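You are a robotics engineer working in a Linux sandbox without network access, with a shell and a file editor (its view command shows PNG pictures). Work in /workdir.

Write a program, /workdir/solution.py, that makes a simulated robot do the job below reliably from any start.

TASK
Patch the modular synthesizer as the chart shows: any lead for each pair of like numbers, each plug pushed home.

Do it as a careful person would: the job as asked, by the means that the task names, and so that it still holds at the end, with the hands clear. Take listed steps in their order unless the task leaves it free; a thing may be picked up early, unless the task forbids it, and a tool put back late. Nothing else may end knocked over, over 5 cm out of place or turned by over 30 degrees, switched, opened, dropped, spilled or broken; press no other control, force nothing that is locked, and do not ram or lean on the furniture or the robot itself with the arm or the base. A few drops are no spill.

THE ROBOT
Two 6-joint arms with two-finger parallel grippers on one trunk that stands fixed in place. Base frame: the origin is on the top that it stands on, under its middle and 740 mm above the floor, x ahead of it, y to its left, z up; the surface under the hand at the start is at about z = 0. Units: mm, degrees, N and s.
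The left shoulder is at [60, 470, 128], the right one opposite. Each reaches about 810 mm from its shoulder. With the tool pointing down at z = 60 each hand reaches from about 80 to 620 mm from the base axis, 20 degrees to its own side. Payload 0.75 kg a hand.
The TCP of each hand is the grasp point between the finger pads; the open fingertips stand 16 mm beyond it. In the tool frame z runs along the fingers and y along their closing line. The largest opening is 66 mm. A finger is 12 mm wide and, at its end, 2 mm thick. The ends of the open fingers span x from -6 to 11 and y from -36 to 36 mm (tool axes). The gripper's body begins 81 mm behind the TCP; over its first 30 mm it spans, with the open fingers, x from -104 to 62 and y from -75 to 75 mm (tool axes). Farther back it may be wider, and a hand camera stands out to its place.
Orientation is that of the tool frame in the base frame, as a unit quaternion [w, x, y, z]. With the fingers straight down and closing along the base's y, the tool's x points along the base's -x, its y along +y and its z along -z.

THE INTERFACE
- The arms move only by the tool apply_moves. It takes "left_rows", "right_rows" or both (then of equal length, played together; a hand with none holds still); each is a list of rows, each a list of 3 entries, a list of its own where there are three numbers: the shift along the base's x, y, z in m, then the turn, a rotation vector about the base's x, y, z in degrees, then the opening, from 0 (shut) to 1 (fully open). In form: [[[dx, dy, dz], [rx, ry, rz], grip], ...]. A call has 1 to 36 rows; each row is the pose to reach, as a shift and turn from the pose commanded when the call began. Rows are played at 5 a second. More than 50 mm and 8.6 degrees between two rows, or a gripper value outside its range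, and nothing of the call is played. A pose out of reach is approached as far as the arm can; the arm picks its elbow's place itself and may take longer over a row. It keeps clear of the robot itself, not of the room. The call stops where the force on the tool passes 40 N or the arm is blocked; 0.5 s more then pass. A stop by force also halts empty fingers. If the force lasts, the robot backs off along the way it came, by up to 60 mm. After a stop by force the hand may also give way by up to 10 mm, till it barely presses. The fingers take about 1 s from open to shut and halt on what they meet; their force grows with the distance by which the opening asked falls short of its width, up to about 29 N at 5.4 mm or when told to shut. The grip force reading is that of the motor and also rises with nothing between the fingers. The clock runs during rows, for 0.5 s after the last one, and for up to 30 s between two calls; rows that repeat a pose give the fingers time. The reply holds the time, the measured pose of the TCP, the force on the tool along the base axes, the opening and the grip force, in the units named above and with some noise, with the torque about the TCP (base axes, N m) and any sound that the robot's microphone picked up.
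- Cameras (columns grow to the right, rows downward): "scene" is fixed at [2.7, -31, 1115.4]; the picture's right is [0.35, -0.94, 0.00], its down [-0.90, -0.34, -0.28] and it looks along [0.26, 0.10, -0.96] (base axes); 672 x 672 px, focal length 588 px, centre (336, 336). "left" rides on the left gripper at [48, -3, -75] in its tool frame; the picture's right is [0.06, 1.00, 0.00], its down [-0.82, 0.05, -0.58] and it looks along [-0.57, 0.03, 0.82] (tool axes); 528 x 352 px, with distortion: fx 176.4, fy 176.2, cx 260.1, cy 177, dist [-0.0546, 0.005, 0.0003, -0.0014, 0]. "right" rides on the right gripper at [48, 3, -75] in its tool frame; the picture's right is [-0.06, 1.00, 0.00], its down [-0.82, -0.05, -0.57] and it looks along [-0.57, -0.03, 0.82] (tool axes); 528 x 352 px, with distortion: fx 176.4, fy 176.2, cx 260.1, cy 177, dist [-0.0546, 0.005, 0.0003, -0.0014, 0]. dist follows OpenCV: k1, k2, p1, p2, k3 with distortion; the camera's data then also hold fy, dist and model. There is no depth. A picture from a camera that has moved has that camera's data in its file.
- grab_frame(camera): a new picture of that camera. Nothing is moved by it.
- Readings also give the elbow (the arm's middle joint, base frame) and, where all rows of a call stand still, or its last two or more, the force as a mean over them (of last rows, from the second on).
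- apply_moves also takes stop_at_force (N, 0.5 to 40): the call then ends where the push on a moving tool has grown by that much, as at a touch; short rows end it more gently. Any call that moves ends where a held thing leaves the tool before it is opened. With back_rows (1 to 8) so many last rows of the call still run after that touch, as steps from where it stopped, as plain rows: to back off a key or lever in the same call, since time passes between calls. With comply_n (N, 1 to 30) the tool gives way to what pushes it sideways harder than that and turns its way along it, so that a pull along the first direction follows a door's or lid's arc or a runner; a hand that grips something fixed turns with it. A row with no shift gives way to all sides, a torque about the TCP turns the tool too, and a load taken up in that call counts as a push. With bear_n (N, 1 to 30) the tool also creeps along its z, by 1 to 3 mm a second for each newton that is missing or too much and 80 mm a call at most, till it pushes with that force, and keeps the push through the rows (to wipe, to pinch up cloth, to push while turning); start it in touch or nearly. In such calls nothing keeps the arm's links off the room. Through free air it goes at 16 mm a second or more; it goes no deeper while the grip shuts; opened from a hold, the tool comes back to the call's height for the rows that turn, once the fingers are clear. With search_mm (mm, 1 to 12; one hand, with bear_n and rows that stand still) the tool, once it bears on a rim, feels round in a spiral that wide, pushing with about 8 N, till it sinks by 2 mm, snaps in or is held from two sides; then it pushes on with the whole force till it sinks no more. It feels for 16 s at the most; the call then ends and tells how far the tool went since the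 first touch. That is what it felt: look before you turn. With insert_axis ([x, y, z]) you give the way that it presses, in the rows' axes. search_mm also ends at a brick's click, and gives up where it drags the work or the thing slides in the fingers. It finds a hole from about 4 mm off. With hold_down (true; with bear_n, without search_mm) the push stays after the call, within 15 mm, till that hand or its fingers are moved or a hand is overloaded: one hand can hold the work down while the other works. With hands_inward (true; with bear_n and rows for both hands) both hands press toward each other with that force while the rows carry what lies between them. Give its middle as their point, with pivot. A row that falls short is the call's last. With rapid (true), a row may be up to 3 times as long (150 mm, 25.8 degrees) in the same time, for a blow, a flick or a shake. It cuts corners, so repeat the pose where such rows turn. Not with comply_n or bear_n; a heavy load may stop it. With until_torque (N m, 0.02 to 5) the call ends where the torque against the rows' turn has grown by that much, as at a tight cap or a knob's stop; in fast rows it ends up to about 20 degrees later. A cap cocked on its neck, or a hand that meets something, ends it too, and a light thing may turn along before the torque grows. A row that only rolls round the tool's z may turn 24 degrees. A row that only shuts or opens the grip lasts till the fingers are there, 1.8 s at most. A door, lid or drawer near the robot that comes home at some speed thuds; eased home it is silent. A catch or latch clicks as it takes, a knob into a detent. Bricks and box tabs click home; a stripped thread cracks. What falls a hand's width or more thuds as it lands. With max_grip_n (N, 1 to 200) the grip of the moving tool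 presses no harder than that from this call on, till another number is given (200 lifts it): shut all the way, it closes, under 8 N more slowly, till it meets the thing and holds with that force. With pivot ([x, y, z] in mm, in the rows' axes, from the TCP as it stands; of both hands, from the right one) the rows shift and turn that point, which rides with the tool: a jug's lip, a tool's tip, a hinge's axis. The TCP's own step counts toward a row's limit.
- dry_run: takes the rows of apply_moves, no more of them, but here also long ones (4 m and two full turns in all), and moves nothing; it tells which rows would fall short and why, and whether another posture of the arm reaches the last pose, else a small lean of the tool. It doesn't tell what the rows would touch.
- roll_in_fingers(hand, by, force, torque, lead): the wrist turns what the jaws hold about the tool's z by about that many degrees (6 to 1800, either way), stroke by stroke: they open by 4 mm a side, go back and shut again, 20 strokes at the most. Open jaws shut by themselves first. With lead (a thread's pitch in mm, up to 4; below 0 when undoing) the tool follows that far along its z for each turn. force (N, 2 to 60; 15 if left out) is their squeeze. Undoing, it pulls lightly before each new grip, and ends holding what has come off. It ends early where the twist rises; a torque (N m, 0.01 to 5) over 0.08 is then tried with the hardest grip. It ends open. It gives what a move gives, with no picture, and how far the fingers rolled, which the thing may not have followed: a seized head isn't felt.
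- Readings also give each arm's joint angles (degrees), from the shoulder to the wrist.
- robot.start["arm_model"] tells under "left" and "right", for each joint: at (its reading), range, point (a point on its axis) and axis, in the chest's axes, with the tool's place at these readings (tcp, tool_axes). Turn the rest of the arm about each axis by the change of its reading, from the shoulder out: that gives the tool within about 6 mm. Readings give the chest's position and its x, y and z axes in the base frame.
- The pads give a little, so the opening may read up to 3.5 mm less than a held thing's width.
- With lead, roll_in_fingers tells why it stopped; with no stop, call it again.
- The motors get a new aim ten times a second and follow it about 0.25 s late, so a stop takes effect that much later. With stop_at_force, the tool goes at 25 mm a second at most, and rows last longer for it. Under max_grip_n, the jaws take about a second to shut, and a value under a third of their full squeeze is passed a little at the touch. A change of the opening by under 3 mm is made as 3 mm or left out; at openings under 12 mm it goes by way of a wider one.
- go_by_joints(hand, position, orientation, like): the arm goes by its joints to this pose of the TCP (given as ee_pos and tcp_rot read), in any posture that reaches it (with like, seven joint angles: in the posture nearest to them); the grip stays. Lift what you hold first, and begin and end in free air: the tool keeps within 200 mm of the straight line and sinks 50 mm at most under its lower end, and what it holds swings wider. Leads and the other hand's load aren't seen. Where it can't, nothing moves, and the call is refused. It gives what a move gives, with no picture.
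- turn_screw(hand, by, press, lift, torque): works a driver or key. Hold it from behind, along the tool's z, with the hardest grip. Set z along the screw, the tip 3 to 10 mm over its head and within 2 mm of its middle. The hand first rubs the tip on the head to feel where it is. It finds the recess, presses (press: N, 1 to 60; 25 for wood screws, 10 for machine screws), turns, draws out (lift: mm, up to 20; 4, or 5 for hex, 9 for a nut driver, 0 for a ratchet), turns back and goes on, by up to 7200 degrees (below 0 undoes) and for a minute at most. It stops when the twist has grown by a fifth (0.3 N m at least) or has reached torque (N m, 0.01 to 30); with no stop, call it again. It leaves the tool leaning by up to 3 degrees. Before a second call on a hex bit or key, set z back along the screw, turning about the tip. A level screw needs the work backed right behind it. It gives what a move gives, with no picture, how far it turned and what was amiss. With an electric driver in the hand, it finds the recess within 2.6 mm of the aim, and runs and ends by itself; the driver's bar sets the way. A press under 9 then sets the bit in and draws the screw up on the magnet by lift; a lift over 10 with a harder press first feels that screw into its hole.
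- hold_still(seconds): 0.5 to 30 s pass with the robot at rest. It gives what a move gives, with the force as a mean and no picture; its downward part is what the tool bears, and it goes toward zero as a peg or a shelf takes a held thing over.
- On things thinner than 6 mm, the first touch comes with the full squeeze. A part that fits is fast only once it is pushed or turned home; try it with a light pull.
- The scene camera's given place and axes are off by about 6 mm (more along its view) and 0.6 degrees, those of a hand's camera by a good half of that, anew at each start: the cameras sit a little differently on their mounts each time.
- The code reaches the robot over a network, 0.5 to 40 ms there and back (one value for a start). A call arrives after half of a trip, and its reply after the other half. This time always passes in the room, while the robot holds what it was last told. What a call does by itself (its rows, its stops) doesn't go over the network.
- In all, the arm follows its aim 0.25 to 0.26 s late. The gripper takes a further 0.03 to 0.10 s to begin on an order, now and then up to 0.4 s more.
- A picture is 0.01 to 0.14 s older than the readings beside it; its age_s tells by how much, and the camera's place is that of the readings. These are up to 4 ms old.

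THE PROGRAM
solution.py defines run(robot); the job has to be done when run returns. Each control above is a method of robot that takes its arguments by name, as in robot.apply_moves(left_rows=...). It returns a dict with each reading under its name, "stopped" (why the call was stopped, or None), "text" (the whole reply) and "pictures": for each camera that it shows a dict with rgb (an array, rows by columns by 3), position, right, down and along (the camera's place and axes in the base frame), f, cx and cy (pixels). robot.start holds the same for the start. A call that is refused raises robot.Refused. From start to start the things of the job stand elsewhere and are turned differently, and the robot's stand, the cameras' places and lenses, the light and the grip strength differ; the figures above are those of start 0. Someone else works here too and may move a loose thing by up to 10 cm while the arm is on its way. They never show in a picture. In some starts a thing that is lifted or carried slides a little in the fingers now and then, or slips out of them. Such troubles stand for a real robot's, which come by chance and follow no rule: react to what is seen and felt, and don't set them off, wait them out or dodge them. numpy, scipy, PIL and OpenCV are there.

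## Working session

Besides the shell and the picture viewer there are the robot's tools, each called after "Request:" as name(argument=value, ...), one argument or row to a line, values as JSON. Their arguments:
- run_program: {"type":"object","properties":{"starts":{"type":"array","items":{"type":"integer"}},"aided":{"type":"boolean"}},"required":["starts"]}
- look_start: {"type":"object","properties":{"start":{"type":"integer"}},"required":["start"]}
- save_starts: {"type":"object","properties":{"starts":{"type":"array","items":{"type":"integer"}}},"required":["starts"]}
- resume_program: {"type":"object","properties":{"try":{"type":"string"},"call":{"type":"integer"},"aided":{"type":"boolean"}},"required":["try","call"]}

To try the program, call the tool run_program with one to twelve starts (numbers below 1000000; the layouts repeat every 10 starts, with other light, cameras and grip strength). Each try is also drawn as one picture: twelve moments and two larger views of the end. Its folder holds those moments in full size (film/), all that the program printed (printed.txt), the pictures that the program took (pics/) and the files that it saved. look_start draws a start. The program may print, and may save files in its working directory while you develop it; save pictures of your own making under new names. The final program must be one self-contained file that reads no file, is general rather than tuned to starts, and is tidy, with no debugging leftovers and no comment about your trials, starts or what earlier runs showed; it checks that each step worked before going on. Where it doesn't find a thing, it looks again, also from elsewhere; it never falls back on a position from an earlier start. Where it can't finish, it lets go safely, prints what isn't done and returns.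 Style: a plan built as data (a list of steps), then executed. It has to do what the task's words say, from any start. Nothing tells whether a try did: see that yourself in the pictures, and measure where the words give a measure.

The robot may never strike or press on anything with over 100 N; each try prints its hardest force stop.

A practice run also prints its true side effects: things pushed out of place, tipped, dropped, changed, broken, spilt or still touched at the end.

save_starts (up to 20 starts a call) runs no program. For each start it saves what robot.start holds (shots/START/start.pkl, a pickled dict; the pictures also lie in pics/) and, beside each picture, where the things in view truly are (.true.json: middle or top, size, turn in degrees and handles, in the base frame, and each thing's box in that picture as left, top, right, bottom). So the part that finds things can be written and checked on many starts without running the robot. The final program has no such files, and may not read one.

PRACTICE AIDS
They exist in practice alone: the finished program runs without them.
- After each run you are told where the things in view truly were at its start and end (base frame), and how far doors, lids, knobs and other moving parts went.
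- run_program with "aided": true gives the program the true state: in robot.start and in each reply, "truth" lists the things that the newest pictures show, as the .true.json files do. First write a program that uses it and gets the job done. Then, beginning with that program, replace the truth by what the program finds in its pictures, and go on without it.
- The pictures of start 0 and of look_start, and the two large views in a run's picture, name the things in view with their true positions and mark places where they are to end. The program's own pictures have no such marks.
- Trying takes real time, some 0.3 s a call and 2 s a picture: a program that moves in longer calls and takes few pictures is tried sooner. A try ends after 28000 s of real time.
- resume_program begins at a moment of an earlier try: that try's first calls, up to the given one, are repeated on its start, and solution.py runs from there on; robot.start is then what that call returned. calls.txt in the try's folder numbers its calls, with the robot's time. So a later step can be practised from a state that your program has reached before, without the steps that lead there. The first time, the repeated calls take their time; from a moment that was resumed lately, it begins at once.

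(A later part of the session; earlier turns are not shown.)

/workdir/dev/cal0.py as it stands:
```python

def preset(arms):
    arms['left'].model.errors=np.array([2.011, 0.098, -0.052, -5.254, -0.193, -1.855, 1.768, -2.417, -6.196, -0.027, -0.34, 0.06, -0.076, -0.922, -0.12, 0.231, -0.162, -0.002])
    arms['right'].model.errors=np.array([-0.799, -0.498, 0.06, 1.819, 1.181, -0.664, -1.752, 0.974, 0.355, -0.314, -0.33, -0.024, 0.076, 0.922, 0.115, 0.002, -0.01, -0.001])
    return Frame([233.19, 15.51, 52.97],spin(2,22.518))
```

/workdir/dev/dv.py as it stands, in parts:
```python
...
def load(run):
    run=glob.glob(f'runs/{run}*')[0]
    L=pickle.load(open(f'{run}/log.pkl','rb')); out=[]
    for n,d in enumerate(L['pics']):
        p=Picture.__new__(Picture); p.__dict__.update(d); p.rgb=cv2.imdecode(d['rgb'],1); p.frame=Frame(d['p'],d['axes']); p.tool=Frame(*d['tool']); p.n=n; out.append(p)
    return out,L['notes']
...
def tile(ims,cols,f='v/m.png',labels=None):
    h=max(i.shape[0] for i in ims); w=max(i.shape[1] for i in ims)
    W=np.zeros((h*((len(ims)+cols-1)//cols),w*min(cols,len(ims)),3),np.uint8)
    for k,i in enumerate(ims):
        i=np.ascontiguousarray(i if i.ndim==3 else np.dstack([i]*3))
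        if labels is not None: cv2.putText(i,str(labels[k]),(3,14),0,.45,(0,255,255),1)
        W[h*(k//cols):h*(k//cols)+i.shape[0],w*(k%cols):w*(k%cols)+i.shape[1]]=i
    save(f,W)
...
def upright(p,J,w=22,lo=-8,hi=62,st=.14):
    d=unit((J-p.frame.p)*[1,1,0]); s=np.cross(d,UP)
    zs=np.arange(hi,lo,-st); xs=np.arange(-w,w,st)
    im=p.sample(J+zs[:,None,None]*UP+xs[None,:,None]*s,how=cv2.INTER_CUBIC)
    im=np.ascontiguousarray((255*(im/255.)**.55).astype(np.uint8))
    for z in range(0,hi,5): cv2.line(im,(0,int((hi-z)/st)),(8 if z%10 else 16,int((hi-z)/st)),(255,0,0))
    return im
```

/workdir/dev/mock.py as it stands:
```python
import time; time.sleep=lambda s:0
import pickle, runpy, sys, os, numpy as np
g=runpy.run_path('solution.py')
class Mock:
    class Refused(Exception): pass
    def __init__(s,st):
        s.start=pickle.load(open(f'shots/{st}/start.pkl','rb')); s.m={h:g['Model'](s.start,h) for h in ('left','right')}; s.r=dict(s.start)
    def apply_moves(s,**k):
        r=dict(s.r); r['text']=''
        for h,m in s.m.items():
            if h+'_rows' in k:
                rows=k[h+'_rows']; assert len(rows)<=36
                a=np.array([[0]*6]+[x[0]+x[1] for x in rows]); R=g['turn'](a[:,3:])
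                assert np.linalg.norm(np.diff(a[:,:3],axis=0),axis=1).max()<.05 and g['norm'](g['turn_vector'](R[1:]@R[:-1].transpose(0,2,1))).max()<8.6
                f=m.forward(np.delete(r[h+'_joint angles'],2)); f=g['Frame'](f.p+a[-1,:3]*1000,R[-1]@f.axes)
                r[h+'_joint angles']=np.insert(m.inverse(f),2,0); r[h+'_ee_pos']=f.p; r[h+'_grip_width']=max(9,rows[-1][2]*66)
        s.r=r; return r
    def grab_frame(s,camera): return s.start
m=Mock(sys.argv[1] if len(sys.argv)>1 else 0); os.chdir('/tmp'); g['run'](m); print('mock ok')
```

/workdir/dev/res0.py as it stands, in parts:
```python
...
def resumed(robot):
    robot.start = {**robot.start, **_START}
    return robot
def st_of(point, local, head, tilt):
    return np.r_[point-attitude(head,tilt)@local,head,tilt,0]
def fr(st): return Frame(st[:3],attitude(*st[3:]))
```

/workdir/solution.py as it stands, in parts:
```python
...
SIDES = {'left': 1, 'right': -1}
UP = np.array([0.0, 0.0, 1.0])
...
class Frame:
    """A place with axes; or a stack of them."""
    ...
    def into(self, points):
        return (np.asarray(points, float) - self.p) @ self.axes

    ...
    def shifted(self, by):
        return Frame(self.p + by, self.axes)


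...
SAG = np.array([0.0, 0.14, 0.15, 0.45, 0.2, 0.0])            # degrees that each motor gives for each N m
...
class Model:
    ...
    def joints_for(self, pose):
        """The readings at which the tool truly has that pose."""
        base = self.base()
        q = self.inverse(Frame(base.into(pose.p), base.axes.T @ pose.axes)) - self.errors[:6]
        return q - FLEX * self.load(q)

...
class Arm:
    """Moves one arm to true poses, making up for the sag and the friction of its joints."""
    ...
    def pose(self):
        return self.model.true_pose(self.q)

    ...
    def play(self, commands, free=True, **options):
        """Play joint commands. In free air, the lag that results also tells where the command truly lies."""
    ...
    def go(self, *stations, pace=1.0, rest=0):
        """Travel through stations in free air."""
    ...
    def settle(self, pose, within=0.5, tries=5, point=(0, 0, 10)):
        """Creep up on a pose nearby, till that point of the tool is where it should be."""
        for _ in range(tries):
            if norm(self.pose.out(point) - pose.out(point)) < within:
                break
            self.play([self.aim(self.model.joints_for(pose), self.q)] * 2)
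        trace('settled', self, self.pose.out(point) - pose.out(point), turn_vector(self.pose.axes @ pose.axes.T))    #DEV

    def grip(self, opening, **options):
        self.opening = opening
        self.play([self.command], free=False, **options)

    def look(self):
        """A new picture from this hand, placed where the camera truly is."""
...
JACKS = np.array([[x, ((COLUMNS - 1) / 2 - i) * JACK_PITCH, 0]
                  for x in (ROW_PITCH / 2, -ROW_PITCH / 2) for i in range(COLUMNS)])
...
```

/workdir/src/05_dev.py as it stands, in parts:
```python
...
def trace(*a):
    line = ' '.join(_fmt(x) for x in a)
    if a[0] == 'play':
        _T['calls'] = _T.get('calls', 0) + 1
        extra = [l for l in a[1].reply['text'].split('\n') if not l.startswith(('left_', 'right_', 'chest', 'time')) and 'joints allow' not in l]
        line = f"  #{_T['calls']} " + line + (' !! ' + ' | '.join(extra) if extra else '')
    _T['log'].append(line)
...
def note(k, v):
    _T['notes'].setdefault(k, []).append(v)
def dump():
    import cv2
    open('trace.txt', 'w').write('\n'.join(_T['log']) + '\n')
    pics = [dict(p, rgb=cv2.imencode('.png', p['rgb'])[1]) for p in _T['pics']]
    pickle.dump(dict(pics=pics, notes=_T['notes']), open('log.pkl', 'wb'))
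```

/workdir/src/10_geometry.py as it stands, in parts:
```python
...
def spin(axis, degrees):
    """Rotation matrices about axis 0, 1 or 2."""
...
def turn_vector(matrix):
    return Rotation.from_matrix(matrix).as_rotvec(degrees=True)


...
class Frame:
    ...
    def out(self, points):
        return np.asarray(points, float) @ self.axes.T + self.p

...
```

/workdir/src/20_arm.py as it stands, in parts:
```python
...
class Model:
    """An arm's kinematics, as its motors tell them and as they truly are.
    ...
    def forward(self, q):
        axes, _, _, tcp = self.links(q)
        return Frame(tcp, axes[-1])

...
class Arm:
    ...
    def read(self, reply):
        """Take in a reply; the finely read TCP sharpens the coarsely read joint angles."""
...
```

View /workdir/v/m.png

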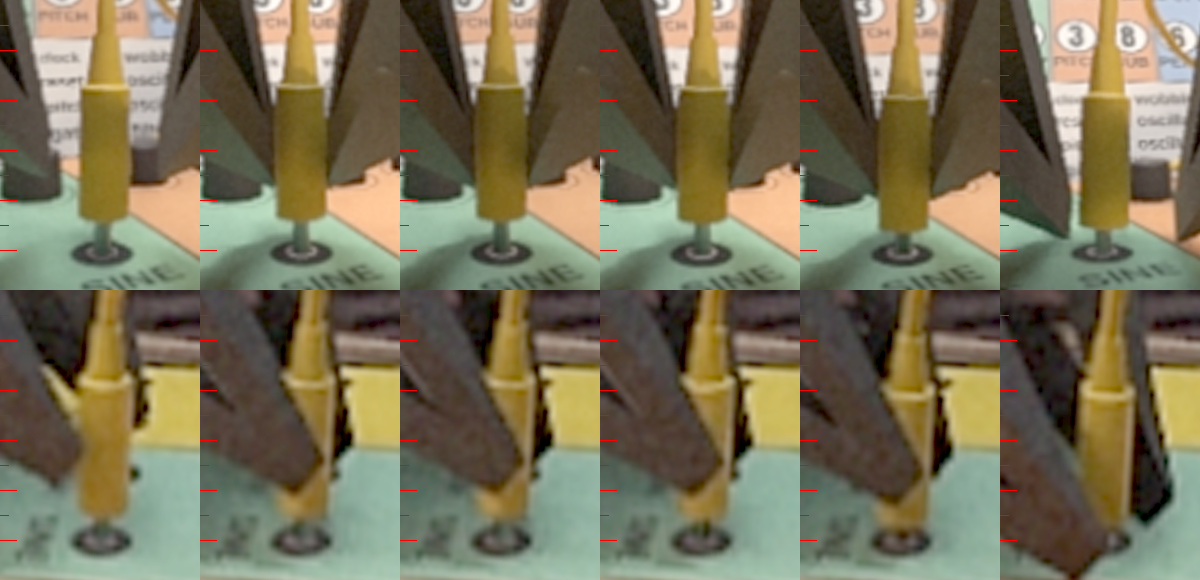

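```bash
cd /workdir && cat > /tmp/r.py <<'E'
import sys,re; sys.path.insert(0,'dev')
from dv import *
st=pickle.load(open('shots/0/start.pkl','rb')); m=Model(st,'left')
L=open('runs/012_start0/trace.txt').read().split('\n')
def jac(q):
    f=m.forward(q+np.vstack([np.zeros(6),.01*np.eye(6)]))
    return np.c_[(f.p[1:]-f.p[0])/np.radians(.01)/1000, turn_vector(f.axes[1:]@f.axes[0].T)/.01]
T=[];D=[]
for a,b in zip(L,L[1:]):
    if b.startswith('off'):
        x=[eval(t) for t in re.findall(r'\[[^\]]*\]',a)]; y=[eval(t) for t in re.findall(r'\[[^\]]*\]',b)]
        tau=-jac(np.array(y[2]))@np.r_[x[1],y[3]]; T.append(tau); D.append(x[2]); print(tau,x[2])
T=np.array(T);D=np.array(D)
for j in range(6): print(j,np.polyfit(T[:,j],D[:,j],1).round(3).tolist(),np.corrcoef(T[:,j],D[:,j])[0,1])
print(jac(np.array(y[2]))@[0,0,-25,0,0,0])
E
python3 /tmp/r.py
```

```text
[-0.35  0.01  0.01 -0.05  0.09  0.08] [-0.09, -0.4, -0.24, -0.2, -0.02, 0.32]
[-0.48 -0.07 -0.56 -0.23 -0.2   0.16] [-0.11, -0.19, -0.15, -0.28, -0.23, 0.36]
[-0.79  0.51 -0.23 -0.22 -0.33  0.12] [-0.12, 0.03, -0.05, -0.37, -0.43, 0.24]
[-0.13  0.45 -0.59 -0.31 -0.63  0.02] [-0.15, 0.24, 0.04, -0.43, -0.64, 0.15]
[-1.2   2.37  0.31 -0.16 -0.95  0.09] [-0.21, 0.47, -0.05, -0.2, -0.64, 0.07]
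[-0.45  2.24 -0.36 -0.09 -1.38  0.11] [-0.27, 0.69, -0.08, -0.05, -0.69, 0.32]
[-0.59  2.48 -0.29 -0.06 -1.46  0.17] [-0.32, 0.93, -0.09, 0.1, -0.74, 0.55]
[-0.43  3.17 -0.4  -0.02 -1.68  0.16] [-0.4, 1.07, -0.14, 0.33, -0.8, 0.57]
[-0.1   3.43 -0.35  0.14 -2.01  0.19] [-0.43, 1.32, -0.17, 0.4, -0.83, 0.62]
[-0.36  4.25 -0.04  0.26 -2.22  0.24] [-0.47, 1.56, -0.19, 0.47, -0.89, 0.42]
[-0.51  4.71  0.34  0.34 -2.29  0.19] [-0.49, 1.81, -0.2, 0.54, -0.95, 0.21]
[-0.54  6.04  0.07  0.2  -2.89  0.13] [-0.55, 1.94, -0.13, 0.68, -1.15, 0.03]
[-1.06  6.75  0.96  0.53 -2.88  0.2 ] [-0.61, 2.11, -0.07, 0.8, -1.34, -0.12]
[-0.34  7.18  0.62  0.52 -3.24  0.13] [-0.66, 2.26, 0.0, 0.91, -1.52, 0.03]
[-0.83  8.01  0.54  0.51 -3.65  0.19] [-0.71, 2.44, 0.08, 1.01, -1.71, 0.16]
[-0.44  8.49  0.88  0.78 -4.    0.15] [-0.76, 2.59, 0.18, 1.11, -1.88, 0.38]
0 [0.055, -0.367] 0.07357694935283043
1 [0.331, -0.064] 0.981577231048152
2 [0.097, -0.084] 0.43207167851860667
3 [1.513, 0.097] 0.9624090830256271
4 [0.396, -0.168] 0.9733221126935969
5 [0.949, 0.131] 0.247364269591971
[ 0.    9.99  6.23  2.8  -1.6   0.  ]
```

```bash
cd /workdir && cat > dev/p9.py <<'E'

def jac(m,q,point):
    f=m.forward(q+np.vstack([np.zeros(6),.01*np.eye(6)])); p=f.p+f.axes@point
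    return (p[1:]-p[0])/np.radians(.01)/1000
def run(robot):
    try:
        arms={s:Arm(robot,s) for s in SIDES}
        C0=np.array([.6,.3,.3,1.,.5,1])
        for a in arms.values(): a.opening=0; a.go([250,a.sense*330,230,0,0,0])
        for a in arms.values():
            s=a.sense; m=a.model
            for x,y,h,t in ((110,225,-10,45),(110,225,-70,0),(110,225,30,-35)):
                a.go([x,s*y,150,s*h,t,0],[x,s*y,35,s*h,t,0])
                for z in range(30,-20,-4):
                    a.go([x,s*y,a.pose.p[2]-5,s*h,t,0],rest=2)
                    if a.force[2]>7: break
                for F in ((0,0,-10),(0,0,-18),(6,0,-18),(0,6,-18),(-6,0,-18),(0,-6,-18),(0,0,-24),(0,0,-8)):
                    c=a.q-SAG*m.load(a.q)+C0*(jac(m,a.q,[0,0,16])@F)
                    a.play([(a.command+c)/2,c,c,c],free=False)
                    note('push',dict(side=a.side,q=a.q,lag=a.command-a.q+SAG*m.load(a.q),F=a.force,T=a.reply[a.side+'_ft_torque'],want=F,stop=a.reply['stopped']))
                a.command=a.command
                a.play([m.joints_for(a.pose.shifted(15*UP))])
                a.go([x,s*y,150,s*h,t,0])
            a.go([250,s*330,230,0,0,0])
    finally: dump()
E
cat src/05_dev.py src/[123]*.py dev/p9.py > solution.py; python3 dev/mock.py 2>&1 | tail -5
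```

```text
    a.go([x,s*y,a.pose.p[2]-5,s*h,t,0],rest=2)
    ~~~~^^^^^^^^^^^^^^^^^^^^^^^^^^^^^^^^^^^^^^
  File "solution.py", line 352, in go
    raise Setback(f'the {self.side} arm does not reach')
<run_path>.Setback: the left arm does not reach
```

Request:
run_program(
  starts=[0,10],
)

```text
start 0: the program ran to its end; ended at 128 s after 91 calls; force stops 2, the hardest at 47 N; side effects: none; picture: runs/013_start0/film.png
truly, at the start (base frame, mm): red patch lead middle [206.0, 391.0, 4.0]; red plug middle [173.0, 282.0, 5.0], turned 168.0 degrees; red plug middle [206.0, 285.0, 5.0], turned 167.0 degrees; orange patch lead middle [245.0, 397.0, 2.0]; orange plug middle [247.0, 290.0, 5.0], turned 39.0 degrees; orange plug middle [277.0, 289.0, 5.0], turned -178.0 degrees; yellow patch lead middle [315.0, 416.0, 2.0]; yellow plug middle [311.0, 306.0, 5.0], turned 21.0 degrees; yellow plug middle [343.0, 310.0, 5.0], turned 36.0 degrees; green patch lead middle [374.0, 411.0, 2.0]; green plug middle [371.0, 301.0, 5.0], turned 160.0 degrees; green plug middle [404.0, 305.0, 5.0], turned 172.0 degrees; blue patch lead middle [512.0, 447.0, 2.0]; blue plug middle [474.0, 344.0, 5.0], turned 74.0 degrees; blue plug middle [507.0, 337.0, 5.0], turned 14.0 degrees; purple patch lead middle [209.0, -331.0, 2.0]
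truly, at the end (base frame, mm): red patch lead middle [206.0, 391.0, 4.0]; red plug middle [173.0, 282.0, 5.0], turned 168.0 degrees; red plug middle [206.0, 285.0, 5.0], turned 167.0 degrees; orange patch lead middle [245.0, 397.0, 2.0]; orange plug middle [247.0, 290.0, 5.0], turned 39.0 degrees; orange plug middle [277.0, 289.0, 5.0], turned -178.0 degrees; yellow patch lead middle [315.0, 416.0, 2.0]; yellow plug middle [311.0, 306.0, 5.0], turned 21.0 degrees; yellow plug middle [343.0, 310.0, 5.0], turned 36.0 degrees; green patch lead middle [374.0, 411.0, 2.0]; green plug middle [371.0, 301.0, 5.0], turned 160.0 degrees; green plug middle [404.0, 305.0, 5.0], turned 172.0 degrees; blue patch lead middle [512.0, 447.0, 2.0]; blue plug middle [474.0, 344.0, 5.0], turned 74.0 degrees; blue plug middle [507.0, 337.0, 5.0], turned 14.0 degrees; purple patch lead middle [209.0, -331.0, 2.0]

start 10: the program ran to its end; ended at 126 s after 90 calls; force stops 3, the hardest at 45 N; side effects: none; picture: runs/013_start10/film.png
truly, at the start (base frame, mm): red patch lead middle [206.0, 391.0, 3.0]; red plug middle [173.0, 282.0, 4.0], turned 168.0 degrees; red plug middle [206.0, 285.0, 4.0], turned 167.0 degrees; orange patch lead middle [245.0, 397.0, 1.0]; orange plug middle [247.0, 290.0, 4.0], turned 39.0 degrees; orange plug middle [277.0, 289.0, 4.0], turned -178.0 degrees; yellow patch lead middle [315.0, 416.0, 1.0]; yellow plug middle [311.0, 306.0, 4.0], turned 21.0 degrees; yellow plug middle [343.0, 310.0, 4.0], turned 36.0 degrees; green patch lead middle [374.0, 411.0, 1.0]; green plug middle [371.0, 301.0, 4.0], turned 160.0 degrees; green plug middle [404.0, 305.0, 4.0], turned 172.0 degrees; blue patch lead middle [512.0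, 447.0, 1.0]; blue plug middle [474.0, 344.0, 4.0], turned 74.0 degrees; blue plug middle [507.0, 337.0, 4.0], turned 14.0 degrees; purple patch lead middle [209.0, -331.0, 1.0]
truly, at the end (base frame, mm): red patch lead middle [206.0, 391.0, 3.0]; red plug middle [173.0, 282.0, 4.0], turned 168.0 degrees; red plug middle [206.0, 285.0, 4.0], turned 167.0 degrees; orange patch lead middle [245.0, 397.0, 1.0]; orange plug middle [247.0, 290.0, 4.0], turned 39.0 degrees; orange plug middle [277.0, 289.0, 4.0], turned -178.0 degrees; yellow patch lead middle [315.0, 416.0, 1.0]; yellow plug middle [311.0, 306.0, 4.0], turned 21.0 degrees; yellow plug middle [343.0, 310.0, 4.0], turned 36.0 degrees; green patch lead middle [374.0, 411.0, 1.0]; green plug middle [371.0, 301.0, 4.0], turned 160.0 degrees; green plug middle [404.0, 305.0, 4.0], turned 172.0 degrees; blue patch lead middle [512.0, 447.0, 1.0]; blue plug middle [474.0, 344.0, 4.0], turned 74.0 degrees; blue plug middle [507.0, 337.0, 4.0], turned 14.0 degrees; purple patch lead middle [209.0, -331.0, 1.0]
```

```bash
cd /workdir && cat > /tmp/r.py <<'E'
import sys,re; sys.path.insert(0,'dev')
from dv import *
st=pickle.load(open('shots/0/start.pkl','rb'))
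def jac(m,q):
    f=m.forward(q+np.vstack([np.zeros(6),.01*np.eye(6)]))
    return np.c_[(f.p[1:]-f.p[0])/np.radians(.01)/1000, turn_vector(f.axes[1:]@f.axes[0].T)/.01]
for run in ('013_start0','013_start10'):
  _,N=load(run)
  for side in SIDES:
    m=Model(st,side);T=[];D=[]
    for d in N['push']:
        if d['side']!=side: continue
        tau=-jac(m,d['q'])@np.r_[d['F'],d['T']]
        if run[-2]=='t' and side=='left': print(d['want'],d['F'],tau,d['lag'],m.forward(d['q']).out([0,0,16]),'STOP' if d['stop'] else '')
        if not d['stop']: T.append(tau); D.append(d['lag'])
    T=np.array(T);D=np.array(D)
    print(run,side,[(np.polyfit(T[:,j],D[:,j],1).round(2).tolist(),round(float(np.corrcoef(T[:,j],D[:,j])[0,1]),2)) for j in range(6)])
E
python3 /tmp/r.py; grep '!!' runs/013_start0/trace.txt | cut -c1-420
```

```text
(0, 0, -10) [-1.67  7.33 24.47] [-0.05  4.32  0.19  0.47 -3.38  0.04] [-0.15  0.49  0.34  0.84 -0.84 -0.2 ] [121.91 223.15   3.88] 
(0, 0, -18) [-2.31  9.27 32.74] [-0.18  5.92  0.55  0.77 -4.41  0.04] [-0.01  1.05  0.6   1.29 -1.19  0.  ] [121.92 223.16   3.78] 
(6, 0, -18) [-7.17  8.04 33.77] [-1.4   6.34  1.73  0.81 -3.86  0.11] [-0.88  1.15  0.9   1.01 -0.74  0.1 ] [121.92 223.16   3.68] 
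(0, 6, -18) [-0.44  1.42 30.95] [-0.1   6.36  3.05  1.94 -3.82 -0.04] [-0.22  1.31  1.27  2.25 -0.89  0.  ] [121.92 223.16   3.68] 
(-6, 0, -18) [ 4.21  6.35 29.27] [ 1.26  5.07  0.07  1.28 -4.76  0.14] [ 0.88  0.94  0.47  1.26 -1.78  0.2 ] [121.73 223.23   3.78] 
(0, -6, -18) [-3.28 11.21 28.9 ] [-0.11  4.68 -0.76  0.09 -4.38  0.07] [ 0.24  0.89 -0.11  0.32 -1.46  0.1 ] [121.83 223.23   3.79] 
(0, 0, -24) [ 0.74  5.15 33.28] [ 0.53  6.25  1.56  1.51 -4.83 -0.06] [ 0.    1.47  0.78  1.71 -1.56  0.  ] [121.83 223.23   3.79] 
(0, 0, -8) [-3.35  8.87 24.53] [-0.44  4.28 -0.1   0.19 -3.2   0.08] [ 0.05  0.5   0.33  0.44 -0.51  0.3 ] [121.73 223.15   3.77] 
(0, 0, -10) [-1.98  5.7  30.96] [-0.15  6.54  3.53 -0.14 -1.73 -0.05] [0.02 0.78 0.6  0.01 0.07 0.  ] [110.22 225.38   2.4 ] 
(0, 0, -18) [-2.    7.14 40.73] [-0.22  9.33  5.53  0.01 -1.49  0.09] [ 0.  0.  0. -0.  0.  0.] [110.99 225.05   2.71] STOP
(6, 0, -18) [-3.61 -1.81 17.48] [-0.96  4.35  3.99 -0.57  0.09 -0.02] [-0.87  1.22  1.01 -0.77 -0.12  0.  ] [111.3  225.17   2.4 ] 
(0, 6, -18) [-0.91 -6.08 23.25] [-0.55  6.28  7.14 -0.23  1.01  0.02] [-0.2   1.59  1.85 -0.17  0.7   0.  ] [111.21 225.25   2.29] 
(-6, 0, -18) [ 5.02 -0.73 21.35] [1.07 5.47 5.18 0.88 0.3  0.12] [0.82 1.41 1.31 0.77 0.08 0.  ] [110.59 225.17   2.42] 
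(0, -6, -18) [ 0.39  5.58 18.6 ] [ 0.28  3.96  1.61  0.3  -1.17  0.1 ] [ 0.25  1.05  0.48  0.13 -0.74  0.2 ] [110.76 225.09   2.41] 
(0, 0, -24) [ 0.89 -1.51 27.12] [0.12 6.76 6.2  0.16 0.13 0.02] [ 0.08  1.76  1.54 -0.1  -0.01  0.2 ] [110.84 225.09   2.3 ] 
(0, 0, -8) [ 0.75 -0.31 12.77] [ 0.17  3.2   2.84  0.08  0.05 -0.  ] [ 0.07  0.66  0.49 -0.12  0.01  0.1 ] [110.83 225.07   2.51] 
(0, 0, -10) [ 0.23  6.05 26.65] [ 0.2   5.29  2.33 -0.85 -2.65  0.06] [ 0.08  0.66  0.43 -0.86 -0.41  0.3 ] [101.91 221.22  10.99] 
(0, 0, -18) [-0.35  2.71 31.55] [-0.14  6.6   4.02 -1.68 -2.95  0.09] [ 0.07  1.15  0.8  -1.42 -0.68  0.2 ] [102.13 221.3   10.7 ] 
(6, 0, -18) [-6.36  5.01 33.7 ] [-1.31  6.4   2.01 -1.84 -4.33 -0.11] [-0.88  1.04  0.37 -1.58 -1.31  0.  ] [102.12 221.18  10.71] 
(0, 6, -18) [ 0.59 -2.84 35.07] [-0.22  7.96  6.64 -2.71 -2.71  0.17] [-0.16  1.34  1.46 -2.15 -0.53  0.  ] [102.23 221.3   10.6 ] 
(-6, 0, -18) [ 7.02  2.93 35.53] [ 1.72  7.88  6.41 -1.71 -1.99  0.01] [ 0.93  1.36  1.27 -1.25 -0.21  0.2 ] [102.12 221.37  10.7 ] 
(0, -6, -18) [-1.77 12.47 36.18] [ 0.22  6.75  1.35 -0.72 -4.03 -0.09] [ 0.19  0.98  0.29 -0.49 -1.04 -0.1 ] [102.09 221.26  10.73] 
(0, 0, -24) [-1.1  0.7  1.8] [-0.18  0.33 -0.15 -0.07 -0.29 -0.01] [ 0.  0. -0. -0.  0.  0.] [101.98 221.37  10.94] STOP
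(0, 0, -8) [ 0.39 -0.68  9.32] [ 0.    2.01  1.68 -0.71 -0.78 -0.02] [ 0.02  0.54  0.36 -0.61 -0.31  0.  ] [102.08 221.37  10.94] 
013_start0 left [([0.62, 0.02], 0.94), ([0.16, 0.19], 0.64), ([0.19, 0.24], 0.89), ([0.95, 0.14], 0.98), ([0.3, 0.11], 0.9), ([0.71, 0.05], 0.41)]
013_start0 right [([0.52, -0.15], 0.95), ([0.24, -0.21], 0.94), ([0.23, 0.16], 0.96), ([1.02, -0.05], 0.99), ([0.37, 0.28], 0.97), ([-0.36, 0.01], -0.15)]
013_start10 left [([0.55, 0.09], 0.95), ([0.15, 0.36], 0.65), ([0.23, 0.09], 0.95), ([1.0, 0.1], 1.0), ([0.32, -0.0], 0.83), ([-0.27, 0.07], -0.1)]
013_start10 right [([0.5, -0.01], 0.85), ([0.23, -0.09], 0.85), ([0.23, 0.18], 0.97), ([1.04, -0.03], 0.98), ([0.45, 0.31], 0.9), ([0.04, 0.04], 0.03)]
  #23 play left t=33.1 at [111.1, 224.3, 18.9, -70.3, 0.4, 0.2] F [-2.0, 7.14, 40.73] w 0.0 4 [-0.02, 1.45, 1.11, 0.29, 0.14, 0.2] {} !! stops so far: 1, the hardest at 47 N | stopped in row 4 (left hand): the force on the tool passed its limit at 47 N (the readings are from after the stop); the commanded pose is now the measured one
  #24 play left t=34.4 at [111.4, 224.4, 18.6, -70.3, 0.3, 0.3] F [-3.61, -1.81, 17.48] w 0.4 4 [-0.87, 1.22, 1.01, -0.77, -0.12, 0.0] {} !! stops so far: 1, the hardest at 47 N
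  #25 play left t=35.7 at [111.3, 224.5, 18.5, -70.3, 0.3, 0.3] F [-0.91, -6.08, 23.25] w 0.2 4 [-0.2, 1.59, 1.85, -0.17, 0.7, 0.0] {} !! stops so far: 1, the hardest at 47 N
  #26 play left t=37.0 at [110.7, 224.4, 18.6, -70.3, 0.3, 0.2] F [5.02, -0.73, 21.35] w 0.0 4 [0.82, 1.41, 1.31, 0.77, 0.08, 0.0] {} !! stops so far: 1, the hardest at 47 N
  #27 play left t=38.4 at [110.9, 224.3, 18.6, -70.4, 0.2, 0.2] F [0.39, 5.58, 18.6] w 0.0 4 [0.25, 1.05, 0.48, 0.13, -0.74, 0.2] {} !! stops so far: 1, the hardest at 47 N
  #28 play left t=39.7 at [111.0, 224.3, 18.5, -70.4, 0.2, 0.1] F [0.89, -1.51, 27.12] w 0.0 4 [0.08, 1.76, 1.54, -0.1, -0.01, 0.2] {} !! stops so far: 1, the hardest at 47 N
  #29 play left t=41.0 at [111.0, 224.3, 18.7, -70.4, 0.2, 0.0] F [0.75, -0.31, 12.77] w 0.0 4 [0.07, 0.66, 0.49, -0.12, 0.01, 0.1] {} !! stops so far: 1, the hardest at 47 N
  #30 play left t=41.7 at [109.3, 233.0, 25.5, -70.3, -1.9, 0.3] F [-0.3, 0.1, -3.5] w 0.0 1 [0.01, -0.6, -0.51, 0.01, -0.13, -0.11] {} !! stops so far: 1, the hardest at 47 N
  #31 play left t=43.1 at [110.1, 225.8, 148.4, -69.9, -0.2, -0.1] F [0.7, -0.5, -2.1] w 0.0 4 [0.38, -0.68, -0.76, -0.13, 0.23, 0.42] {} !! stops so far: 1, the hardest at 47 N
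  #32 play left t=47.6 at [106.5, 224.5, 34.6, 29.6, -35.4, 0.2] F [0.2, -0.7, 1.2] w 0.0 20 [-0.26, 0.38, 0.3, -0.4, -0.22, 0.04] {} !! stops so far: 1, the hardest at 47 N
  #33 play left t=48.7 at [108.7, 225.1, 28.9, 29.8, -35.0, 0.1] F [0.12, -0.53, 1.29] w 0.0 3 [-0.51, 0.48, 0.35, 0.07, -0.01, -0.22] {} !! stops so far: 1, the hardest at 47 N
  #34 play left t=49.9 at [109.7, 225.4, 24.3, 29.9, -35.0, -0.2] F [-0.25, -0.18, 3.86] w 0.2 3 [-0.21, 0.68, 0.18, 0.02, -0.06, 0.03] {} !! stops so far: 1, the hardest at 47 N
  #35 play left t=51.0 at [110.0, 225.4, 24.2, 30.2, -35.6, -0.5] F [2.52, 9.31, 26.0] w 0.2 3 [0.48, 1.69, 0.27, -0.12, -0.95, -0.06] {} !! stops so far: 1, the hardest at 47 N
  #36 play left t=52.3 at [110.2, 225.4, 24.2, 30.1, -35.7, -0.6] F [0.23, 6.05, 26.65] w 0.4 4 [0.08, 0.66, 0.43, -0.86, -0.41, 0.3] {} !! stops so far: 1, the hardest at 47 N
  #37 play left t=53.6 at [110.4, 225.5, 23.9, 30.1, -35.7, -0.7] F [-0.35, 2.71, 31.55] w 0.4 4 [0.07, 1.15, 0.8, -1.42, -0.68, 0.2] {} !! stops so far: 1, the hardest at 47 N
  #38 play left t=55.0 at [110.4, 225.4, 23.9, 30.2, -35.7, -0.7] F [-6.36, 5.01, 33.7] w 0.4 4 [-0.88, 1.04, 0.37, -1.58, -1.31, 0.0] {} !! stops so far: 1, the hardest at 47 N
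  #39 play left t=56.3 at [110.5, 225.5, 23.8, 30.2, -35.6, -0.7] F [0.59, -2.84, 35.07] w 0.4 4 [-0.16, 1.34, 1.46, -2.15, -0.53, 0.0] {} !! stops so far: 1, the hardest at 47 N
  #40 play left t=57.6 at [110.3, 225.6, 23.9, 30.1, -35.7, -0.8] F [7.02, 2.93, 35.53] w 0.4 4 [0.93, 1.36, 1.27, -1.25, -0.21, 0.2] {} !! stops so far: 1, the hardest at 47 N
  #41 play left t=58.9 at [110.3, 225.5, 23.9, 30.3, -35.8, -0.7] F [-1.77, 12.47, 36.18] w 0.4 4 [0.19, 0.98, 0.29, -0.49, -1.04, -0.1] {} !! stops so far: 1, the hardest at 47 N
  #42 play left t=60.0 at [110.2, 225.6, 24.1, 30.3, -35.9, -0.6] F [-1.1, 0.7, 1.8] w 0.0 4 [0.05, 1.56, 1.18, -1.76, -1.17, 0.0] {} !! stops so far: 2, the hardest at 47 N | stopped in row 3 (left hand): the force on the tool passed its limit at 41 N (the readings are from after the stop); the commanded pose is now the measured one
  #43 play left t=61.3 at [110.3, 225.6, 24.1, 30.3, -35.9, -0.6] F [0.39, -0.68, 9.32] w 0.0 4 [0.02, 0.54, 0.36, -0.61, -0.31, 0.0] {} !! stops so far: 2, the hardest at 47 N
  #44 play left t=62.0 at [107.2, 230.4, 32.1, 30.2, -35.9, 0.7] F [-0.4, 0.8, -3.2] w 0.0 1 [0.02, -0.64, -0.4, -0.19, 0.34, 0.46] {} !! stops so far: 2, the hardest at 47 N
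  #45 play left t=63.5 at [110.6, 225.6, 149.2, 30.1, -34.9, 0.3] F [-0.5, -0.3, -3.2] w 0.0 4 [0.32, -0.78, -0.42, 0.01, 0.04, 0.16] {} !! stops so far: 2, the hardest at 47 N
  #46 play left t=65.4 at [246.0, 330.0, 229.9, 0.1, 0.0, -0.0] F [-0.3, -1.3, -2.5] w 0.0 7 [-0.75, -0.08, -0.92, -0.14, -0.19, -0.87] {} !! stops so far: 2, the hardest at 47 N
  #47 play right t=68.1 at [112.5, -226.2, 33.3, 9.3, 44.7, -0.4] F [-1.0, 1.3, 2.0] w 0.0 11 [0.56, 0.31, 0.49, -0.47, 0.12, 0.63] {} !! stops so far: 2, the hardest at 47 N
  #48 play right t=69.2 at [111.1, -224.8, 26.2, 10.1, 44.9, -0.2] F [0.0, 0.23, 2.44] w 0.0 3 [0.54, 0.16, 0.43, 0.21, 0.31, 0.28] {} !! stops so far: 2, the hardest at 47 N
  #49 play right t=70.4 at [110.3, -224.1, 19.3, 10.1, 44.9, -0.2] F [0.08, 0.92, 1.86] w 0.0 3 [0.44, 0.12, 0.53, 0.14, 0.26, 0.27] {} !! stops so far: 2, the hardest at 47 N
  #50 play right t=71.5 at [109.9, -224.7, 16.8, 10.7, 46.0, -0.1] F [-4.12, -5.18, 19.43] w 0.0 3 [-0.43, 0.61, 0.42, 0.55, -0.97, -0.05] {} !! stops so far: 2, the hardest at 47 N
  #51 play right t=72.8 at [110.0, -224.7, 16.8, 10.6, 46.0, -0.0] F [0.18, -2.78, 18.37] w 0.0 4 [0.02, 0.61, 0.33, 0.73, -0.65, -0.1] {} !! stops so far: 2, the hardest at 47 N
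  #52 play right t=74.1 at [110.0, -224.7, 16.8, 10.5, 46.0, -0.0] F [2.59, -4.71, 26.28] w 0.0 4 [0.03, 1.12, 0.6, 1.28, -1.14, 0.0] {} !! stops so far: 2, the hardest at 47 N
  #53 play right t=75.5 at [109.9, -224.8, 16.8, 10.4, 46.0, 0.0] F [-6.3, -5.12, 30.72] w 0.0 4 [-0.92, 1.19, 0.9, 0.99, -0.75, -0.1] {} !! stops so far: 2, the hardest at 47 N
  #54 play right t=76.8 at [110.0, -224.6, 16.8, 10.5, 46.1, -0.0] F [0.26, -10.77, 28.48] w 0.0 4 [0.2, 0.79, -0.03, 0.4, -1.55, 0.0] {} !! stops so far: 2, the hardest at 47 N
  #55 play right t=78.1 at [110.0, -224.6, 16.8, 10.4, 46.1, -0.0] F [7.77, -4.42, 29.06] w 0.0 4 [0.92, 1.02, 0.34, 1.48, -1.6, 0.0] {} !! stops so far: 2, the hardest at 47 N
  #56 play right t=79.4 at [109.9, -224.7, 16.8, 10.3, 46.1, 0.1] F [-0.26, 0.59, 31.06] w 0.0 4 [-0.25, 1.32, 1.27, 2.26, -0.88, -0.1] {} !! stops so far: 2, the hardest at 47 N
  #57 play right t=80.8 at [109.9, -224.7, 16.8, 10.3, 46.1, 0.1] F [0.33, -4.85, 36.92] w 0.0 4 [0.0, 1.47, 0.79, 1.74, -1.55, 0.0] {} !! stops so far: 2, the hardest at 47 N
  #58 play right t=82.1 at [109.9, -224.7, 16.8, 10.3, 46.1, 0.1] F [-1.41, -5.55, 20.99] w 0.0 4 [0.0, 0.49, 0.26, 0.58, -0.52, 0.0] {} !! stops so far: 2, the hardest at 47 N
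  #59 play right t=82.8 at [108.7, -228.4, 22.1, 10.2, 45.4, -1.1] F [0.7, -0.4, -3.3] w 0.0 1 [-0.06, -1.16, -0.07, -0.2, 1.11, -0.54] {} !! stops so far: 2, the hardest at 47 N
  #60 play right t=84.1 at [109.0, -223.2, 150.5, 10.4, 45.0, 0.3] F [-1.1, 0.2, -3.1] w 0.0 4 [-0.31, -0.73, -0.27, 0.24, 0.38, -0.28] {} !! stops so far: 2, the hardest at 47 N
  #61 play right t=87.7 at [108.9, -226.7, 36.1, 70.0, -0.3, -0.3] F [0.3, 0.1, 1.9] w 0.0 15 [-0.58, 0.87, 0.37, 0.41, -0.66, -0.81] {} !! stops so far: 2, the hardest at 47 N
  #62 play right t=88.8 at [110.2, -225.0, 29.7, 70.0, -0.4, -0.3] F [-0.99, -0.24, 1.54] w 0.0 3 [-0.37, 0.21, 0.55, 0.42, -0.24, -0.63] {} !! stops so far: 2, the hardest at 47 N
  #63 play right t=89.9 at [110.0, -224.5, 23.9, 70.1, 0.1, 0.2] F [-0.36, 0.57, 1.85] w 0.0 3 [-0.08, 0.49, 0.42, -0.19, 0.25, 0.17] {} !! stops so far: 2, the hardest at 47 N
  #64 play right t=91.0 at [110.0, -224.9, 19.0, 70.1, 0.1, 0.3] F [-0.55, 0.2, 1.78] w 0.0 3 [0.39, 0.57, 0.35, -0.5, 0.04, 0.82] {} !! stops so far: 2, the hardest at 47 N
  #65 play right t=92.2 at [111.0, -225.0, 15.0, 70.0, 0.1, -0.1] F [0.09, -1.27, 8.93] w 0.0 3 [0.39, 0.76, 0.39, -0.02, -0.24, 0.37] {} !! stops so far: 2, the hardest at 47 N
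  #66 play right t=93.5 at [111.0, -225.0, 15.0, 70.0, 0.1, -0.1] F [-1.17, -1.53, 14.27] w 0.0 4 [0.0, 0.75, 0.62, 0.0, 0.0, 0.0] {} !! stops so far: 2, the hardest at 47 N
  #67 play right t=94.8 at [110.9, -225.0, 14.9, 70.0, 0.1, -0.0] F [-0.7, -2.38, 25.75] w 0.0 4 [-0.02, 1.35, 1.08, -0.01, 0.07, 0.0] {} !! stops so far: 2, the hardest at 47 N
  #68 play right t=96.1 at [110.9, -225.0, 14.9, 70.0, 0.2, -0.0] F [-5.65, -1.48, 26.74] w 0.0 4 [-0.88, 1.32, 0.94, -0.87, -0.09, 0.0] {} !! stops so far: 2, the hardest at 47 N
  #69 play right t=97.5 at [111.1, -225.0, 14.9, 70.0, 0.1, -0.1] F [-1.13, -9.62, 24.51] w 0.0 4 [0.22, 1.1, 0.39, 0.2, -0.66, 0.0] {} !! stops so far: 2, the hardest at 47 N
  #70 play right t=98.8 at [110.9, -224.9, 14.9, 69.6, 0.2, -0.1] F [4.45, -3.74, 28.68] w 0.0 4 [0.78, 1.39, 1.29, 0.98, 0.14, -0.5] {} !! stops so far: 2, the hardest at 47 N
  #71 play right t=100.1 at [110.8, -224.9, 14.9, 69.6, 0.2, -0.1] F [0.83, 3.08, 31.43] w 0.0 4 [-0.16, 1.58, 1.88, -0.26, 0.63, 0.0] {} !! stops so far: 2, the hardest at 47 N
  #72 play right t=101.4 at [110.8, -224.9, 14.9, 69.5, 0.2, -0.1] F [-0.97, -3.43, 33.08] w 0.0 4 [-0.04, 1.8, 1.5, 0.08, 0.0, -0.1] {} !! stops so far: 2, the hardest at 47 N
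  #73 play right t=102.8 at [110.9, -224.9, 15.0, 69.6, 0.2, -0.2] F [-0.17, -1.98, 14.19] w 0.0 4 [-0.09, 0.62, 0.5, 0.21, -0.01, -0.2] {} !! stops so far: 2, the hardest at 47 N
  #74 play right t=103.5 at [109.9, -229.6, 23.1, 69.4, -1.0, -0.6] F [1.0, -0.6, -2.6] w 0.0 1 [-0.13, -0.54, -0.21, 0.21, 0.42, -0.43] {} !! stops so far: 2, the hardest at 47 N
  #75 play right t=104.8 at [108.9, -223.8, 150.5, 69.9, 0.1, 0.1] F [-0.1, 1.1, -2.2] w 0.0 4 [-0.47, -0.62, -0.27, 0.09, 0.16, -0.63] {} !! stops so far: 2, the hardest at 47 N
  #76 play right t=109.3 at [110.7, -225.3, 34.7, -29.8, -35.0, -0.1] F [0.0, 0.9, 2.5] w 0.0 20 [-0.07, 0.38, 0.59, 0.26, -0.3, -0.19] {} !! stops so far: 2, the hardest at 47 N
  #77 play right t=110.5 at [109.8, -225.0, 27.5, -30.2, -35.0, -0.4] F [0.37, -0.35, 1.9] w 0.0 3 [0.09, 0.06, 0.53, 0.05, 0.12, -0.33] {} !! stops so far: 2, the hardest at 47 N
  #78 play right t=111.6 at [110.0, -225.1, 20.2, -29.7, -34.9, -0.4] F [0.13, 0.92, 1.65] w 0.0 3 [-0.28, -0.06, 0.72, 0.3, -0.05, -0.25] {} !! stops so far: 2, the hardest at 47 N
  #79 play right t=112.7 at [109.0, -226.4, 12.9, -29.9, -35.1, -0.4] F [-0.03, 0.59, 2.38] w 0.0 3 [-0.18, 0.1, 0.32, -0.02, -0.0, 0.13] {} !! stops so far: 2, the hardest at 47 N
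  #80 play right t=113.8 at [109.3, -226.2, 9.6, -30.1, -35.5, -0.1] F [2.08, -7.63, 18.97] w 0.0 3 [0.59, 0.83, 0.16, -0.06, -0.75, -0.02] {} !! stops so far: 2, the hardest at 47 N
  #81 play right t=115.2 at [109.2, -226.3, 9.6, -30.1, -35.7, -0.0] F [2.55, -5.15, 20.96] w 0.0 4 [0.09, 0.66, 0.33, -0.88, -0.45, 0.3] {} !! stops so far: 2, the hardest at 47 N
  #82 play right t=116.5 at [109.2, -226.3, 9.6, -30.2, -35.7, -0.1] F [1.68, -3.02, 25.96] w 0.0 4 [0.03, 1.18, 0.74, -1.28, -0.81, 0.0] {} !! stops so far: 2, the hardest at 47 N
  #83 play right t=117.8 at [109.2, -226.4, 9.6, -30.1, -35.7, -0.0] F [-4.76, -6.6, 28.28] w 0.0 4 [-0.91, 1.04, 0.3, -1.25, -1.38, 0.0] {} !! stops so far: 2, the hardest at 47 N
  #84 play right t=119.1 at [109.3, -226.3, 9.6, -30.1, -35.7, 0.1] F [2.28, -10.59, 28.24] w 0.0 4 [0.18, 0.99, 0.16, -0.38, -1.0, 0.2] {} !! stops so far: 2, the hardest at 47 N
  #85 play right t=120.5 at [109.2, -226.3, 9.6, -30.0, -35.8, 0.2] F [7.49, -6.01, 32.49] w 0.0 4 [0.94, 1.34, 1.18, -1.27, -0.24, 0.3] {} !! stops so far: 2, the hardest at 47 N
  #86 play right t=121.8 at [109.1, -226.4, 9.6, -29.8, -35.8, 0.3] F [0.79, 0.04, 31.9] w 0.0 4 [-0.12, 1.35, 1.35, -2.14, -0.66, 0.3] {} !! stops so far: 2, the hardest at 47 N
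  #87 play right t=123.1 at [109.1, -226.4, 9.6, -29.9, -35.9, 0.3] F [0.1, -4.9, 34.39] w 0.0 4 [0.03, 1.57, 1.0, -1.69, -1.09, 0.0] {} !! stops so far: 2, the hardest at 47 N
  #88 play right t=124.4 at [109.2, -226.4, 9.6, -29.8, -35.9, 0.4] F [1.25, -7.3, 23.47] w 0.0 4 [0.01, 0.52, 0.34, -0.53, -0.36, 0.2] {} !! stops so far: 2, the hardest at 47 N
  #89 play right t=125.2 at [107.5, -229.0, 15.9, -29.9, -35.5, -0.3] F [1.7, 0.5, -2.8] w 0.0 1 [-0.23, -0.96, -0.32, -0.64, 1.33, 0.75] {} !! stops so far: 2, the hardest at 47 N
  #90 play right t=126.5 at [106.7, -227.7, 148.3, -29.7, -35.0, -0.5] F [0.5, 0.3, -3.2] w 0.0 4 [-0.12, -0.45, -0.89, -0.0, -0.06, 0.17] {} !! stops so far: 2, the hardest at 47 N
  #91 play right t=128.4 at [247.5, -331.7, 232.2, 0.1, -0.3, -0.5] F [-0.6, 0.8, -1.8] w 0.0 7 [-0.4, -0.23, -0.27, 0.1, -1.09, -0.37] {} !! stops so far: 2, the hardest at 47 N
```

```bash
cd /workdir && cat > /tmp/r.py <<'E'
import sys,re; sys.path.insert(0,'dev')
from dv import *
st=pickle.load(open('shots/0/start.pkl','rb'))
def jac(m,q):
    f=m.forward(q+np.vstack([np.zeros(6),.01*np.eye(6)]))
    return np.c_[(f.p[1:]-f.p[0])/np.radians(.01)/1000, turn_vector(f.axes[1:]@f.axes[0].T)/.01]
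for run in ('013_start0','013_start10'):
  _,N=load(run)
  for side in SIDES:
    m=Model(st,side);T=[];D=[]; L=[d for d in N['push'] if d['side']==side]
    for g in range(3):
        t=[];dd=[]
        for d in L[g*8:g*8+8]+[dict(stop=1)]:
            if d['stop']:
                if t: T+=list(t-np.mean(t,0)); D+=list(dd-np.mean(dd,0))
                t=[];dd=[]
            else: t.append(-jac(m,d['q'])@np.r_[d['F'],d['T']]); dd.append(d['lag'])
    T=np.array(T);D=np.array(D); c=(D*D).sum(0)/(D*T).sum(0)
    print(run,side,c.round(3).tolist(),(T-D/c).std(0))
E
python3 /tmp/r.py
sed -i "s/'chest', 'time'))/'chest', 'time', 'stops so far'))/" src/05_dev.py
cat > dev/p8.py <<'E'

GIVE=np.array([.58,.26,.26,1.,.45,1])
def jac(m,q,point):
    f=m.forward(q+np.vstack([np.zeros(6),.01*np.eye(6)])); p=f.p+f.axes@point
    return (p[1:]-p[0])/np.radians(.01)/1000
def run(robot):
    try:
        arms={s:Arm(resumed(robot),s) for s in SIDES}; panel=preset(arms); a,b=arms['left'],arms['right']
        J=panel.out(JACKS[3]); H=-5; G=np.array([2,0,7.])
        a.grip(22); a.look(); b.look()
        st=st_of(J+24*UP,G,H,50)
        a.go(st,rest=1); a.settle(fr(st),.6,4); a.look(); b.look()
        a.grip(0); a.look(); b.look()
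        goal=a.pose; m=a.model; pin=goal.into(J); side=np.zeros(3)
        for f in (4,8,12,16,20,23,26,29,32,32,0):
            want=Frame(a.pose.out(G)-goal.axes@G,goal.axes)
            q=m.joints_for(want)
            c=q-SAG*m.load(q)+GIVE*(jac(m,q,pin)@(side-f*UP))
            a.play([c]*4,free=False)
            side+=.5*a.force*[1,1,0]
            trace('off',f,a.force,a.pose.out(G)-goal.out(G),turn_vector(a.pose.axes@goal.axes.T),a.reply['left_ft_torque']); a.look(); b.look()
        a.grip(22); a.look(); b.look()
    finally: dump()
E
cat src/05_dev.py src/[123]*.py dev/cal0.py dev/res0.py dev/p8.py > solution.py; python3 dev/mock.py 2>&1 | tail -1
```

```text
013_start0 left [0.699, 0.331, 0.27, 0.951, 0.636, 4.303] [0.24 0.33 0.4  0.14 0.21 0.06]
013_start0 right [0.589, 0.264, 0.268, 0.993, 0.543, 167.751] [0.19 0.46 0.37 0.12 0.21 0.07]
013_start10 left [0.689, 0.306, 0.288, 1.042, 0.536, 11.16] [0.16 0.25 0.39 0.08 0.13 0.06]
013_start10 right [0.702, 0.291, 0.259, 0.962, 0.538, 13.208] [0.13 0.29 0.36 0.1  0.16 0.04]
mock ok
```

Request:
resume_program(
  try="011_start0",
  call=21,
)

```text
start 0: the program ran to its end; ended at 55 s after 45 calls; force stops 0; side effects: none; picture: runs/014_start0/film.png
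truly, at the start (base frame, mm): red patch lead middle [206.0, 391.0, 4.0]; red plug middle [173.0, 282.0, 5.0], turned 168.0 degrees; red plug middle [206.0, 285.0, 5.0], turned 167.0 degrees; orange patch lead middle [245.0, 397.0, 2.0]; orange plug middle [247.0, 290.0, 5.0], turned 39.0 degrees; orange plug middle [277.0, 289.0, 5.0], turned -178.0 degrees; yellow patch lead middle [315.0, 416.0, 2.0]; yellow plug middle [311.0, 306.0, 5.0], turned 21.0 degrees; yellow plug middle [343.0, 310.0, 5.0], turned 36.0 degrees; green patch lead middle [374.0, 411.0, 2.0]; green plug middle [371.0, 301.0, 5.0], turned 160.0 degrees; green plug middle [404.0, 305.0, 5.0], turned 172.0 degrees; blue patch lead middle [512.0, 447.0, 2.0]; blue plug middle [474.0, 344.0, 5.0], turned 74.0 degrees; blue plug middle [507.0, 337.0, 5.0], turned 14.0 degrees; purple patch lead middle [209.0, -331.0, 2.0]
truly, at the end (base frame, mm): red patch lead middle [206.0, 391.0, 4.0]; red plug middle [173.0, 282.0, 5.0], turned 168.0 degrees; red plug middle [206.0, 285.0, 5.0], turned 167.0 degrees; orange patch lead middle [245.0, 397.0, 2.0]; orange plug middle [247.0, 290.0, 5.0], turned 39.0 degrees; orange plug middle [277.0, 289.0, 5.0], turned -178.0 degrees; yellow patch lead middle [317.0, 56.0, 73.0]; yellow plug middle [235.0, 66.0, 61.0], turned 168.0 degrees; yellow plug middle [319.0, 166.0, 7.0], turned 179.0 degrees; green patch lead middle [374.0, 411.0, 2.0]; green plug middle [371.0, 301.0, 5.0], turned 158.0 degrees; green plug middle [404.0, 305.0, 5.0], turned 172.0 degrees; blue patch lead middle [512.0, 447.0, 2.0]; blue plug middle [474.0, 344.0, 5.0], turned 74.0 degrees; blue plug middle [507.0, 337.0, 5.0], turned 14.0 degrees; purple patch lead middle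 [209.0, -331.0, 2.0]
```

```bash
cd /workdir && grep -E '^off|!!' runs/014_start0/trace.txt | cut -c1-300
cat > /tmp/r.py <<'E'
import sys; sys.path.insert(0,'dev')
from dv import *
P,N=load('014')
panel=Frame([233.19, 15.51, 52.97],spin(2,22.518)); J=panel.out(JACKS[3]); n=len(P)
ids=[4,12,16,20,n-6,n-2]
tile([upright(P[i],J,w=20,hi=44,st=.2) for i in ids+[i+1 for i in ids]],6)
E
python3 /tmp/r.py
```

```text
off 4 [-0.27, -2.56, 4.82] [-0.1, -0.01, -0.33] [0.02, 0.03, -0.03] [0.07, -0.02, 0.06]
off 8 [0.59, -0.9, 6.17] [-0.1, -0.01, -0.33] [0.02, 0.03, -0.03] [0.06, -0.15, 0.06]
off 12 [1.56, -0.67, 8.59] [-0.03, 0.15, -1.16] [-0.07, 0.07, -0.06] [0.0, -0.25, 0.01]
off 16 [0.22, -0.59, 13.78] [-0.23, 0.15, -2.09] [-0.03, 0.1, -0.02] [0.08, -0.1, 0.04]
off 20 [0.15, -0.28, 18.41] [-0.44, 0.15, -3.22] [-0.03, 0.12, 0.04] [-0.09, -0.05, -0.04]
off 23 [0.35, -0.02, 20.04] [-0.44, 0.25, -3.43] [-0.07, 0.13, 0.11] [0.0, -0.26, -0.02]
off 26 [-1.1, -0.3, 23.19] [-0.45, 0.15, -3.53] [-0.07, 0.13, 0.1] [0.08, -0.3, 0.02]
off 29 [-1.11, 2.13, 27.79] [-0.44, 0.24, -3.63] [-0.21, 0.15, 0.23] [-0.07, -0.27, -0.02]
  #34 play left t=51.1 at [227.9, 67.2, 74.2, -5.3, 49.6, 0.3] F [1.72, -2.88, 24.98] w 9.1 4 [0.21, 2.82, 1.93, 3.23, -0.71, -0.12] {} !! heard: snap
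off 32 [1.72, -2.88, 24.98] [-0.77, 0.15, -7.9] [0.12, 0.44, 0.11] [-0.19, -0.37, -0.09]
off 32 [-0.49, 1.47, 29.5] [-0.76, 0.24, -8.01] [-0.09, 0.46, 0.31] [-0.01, -0.2, -0.06]
off 0 [-2.48, 2.99, 3.87] [-0.58, 0.31, -7.79] [-0.14, 0.38, 0.29] [0.07, 0.08, 0.1]
```

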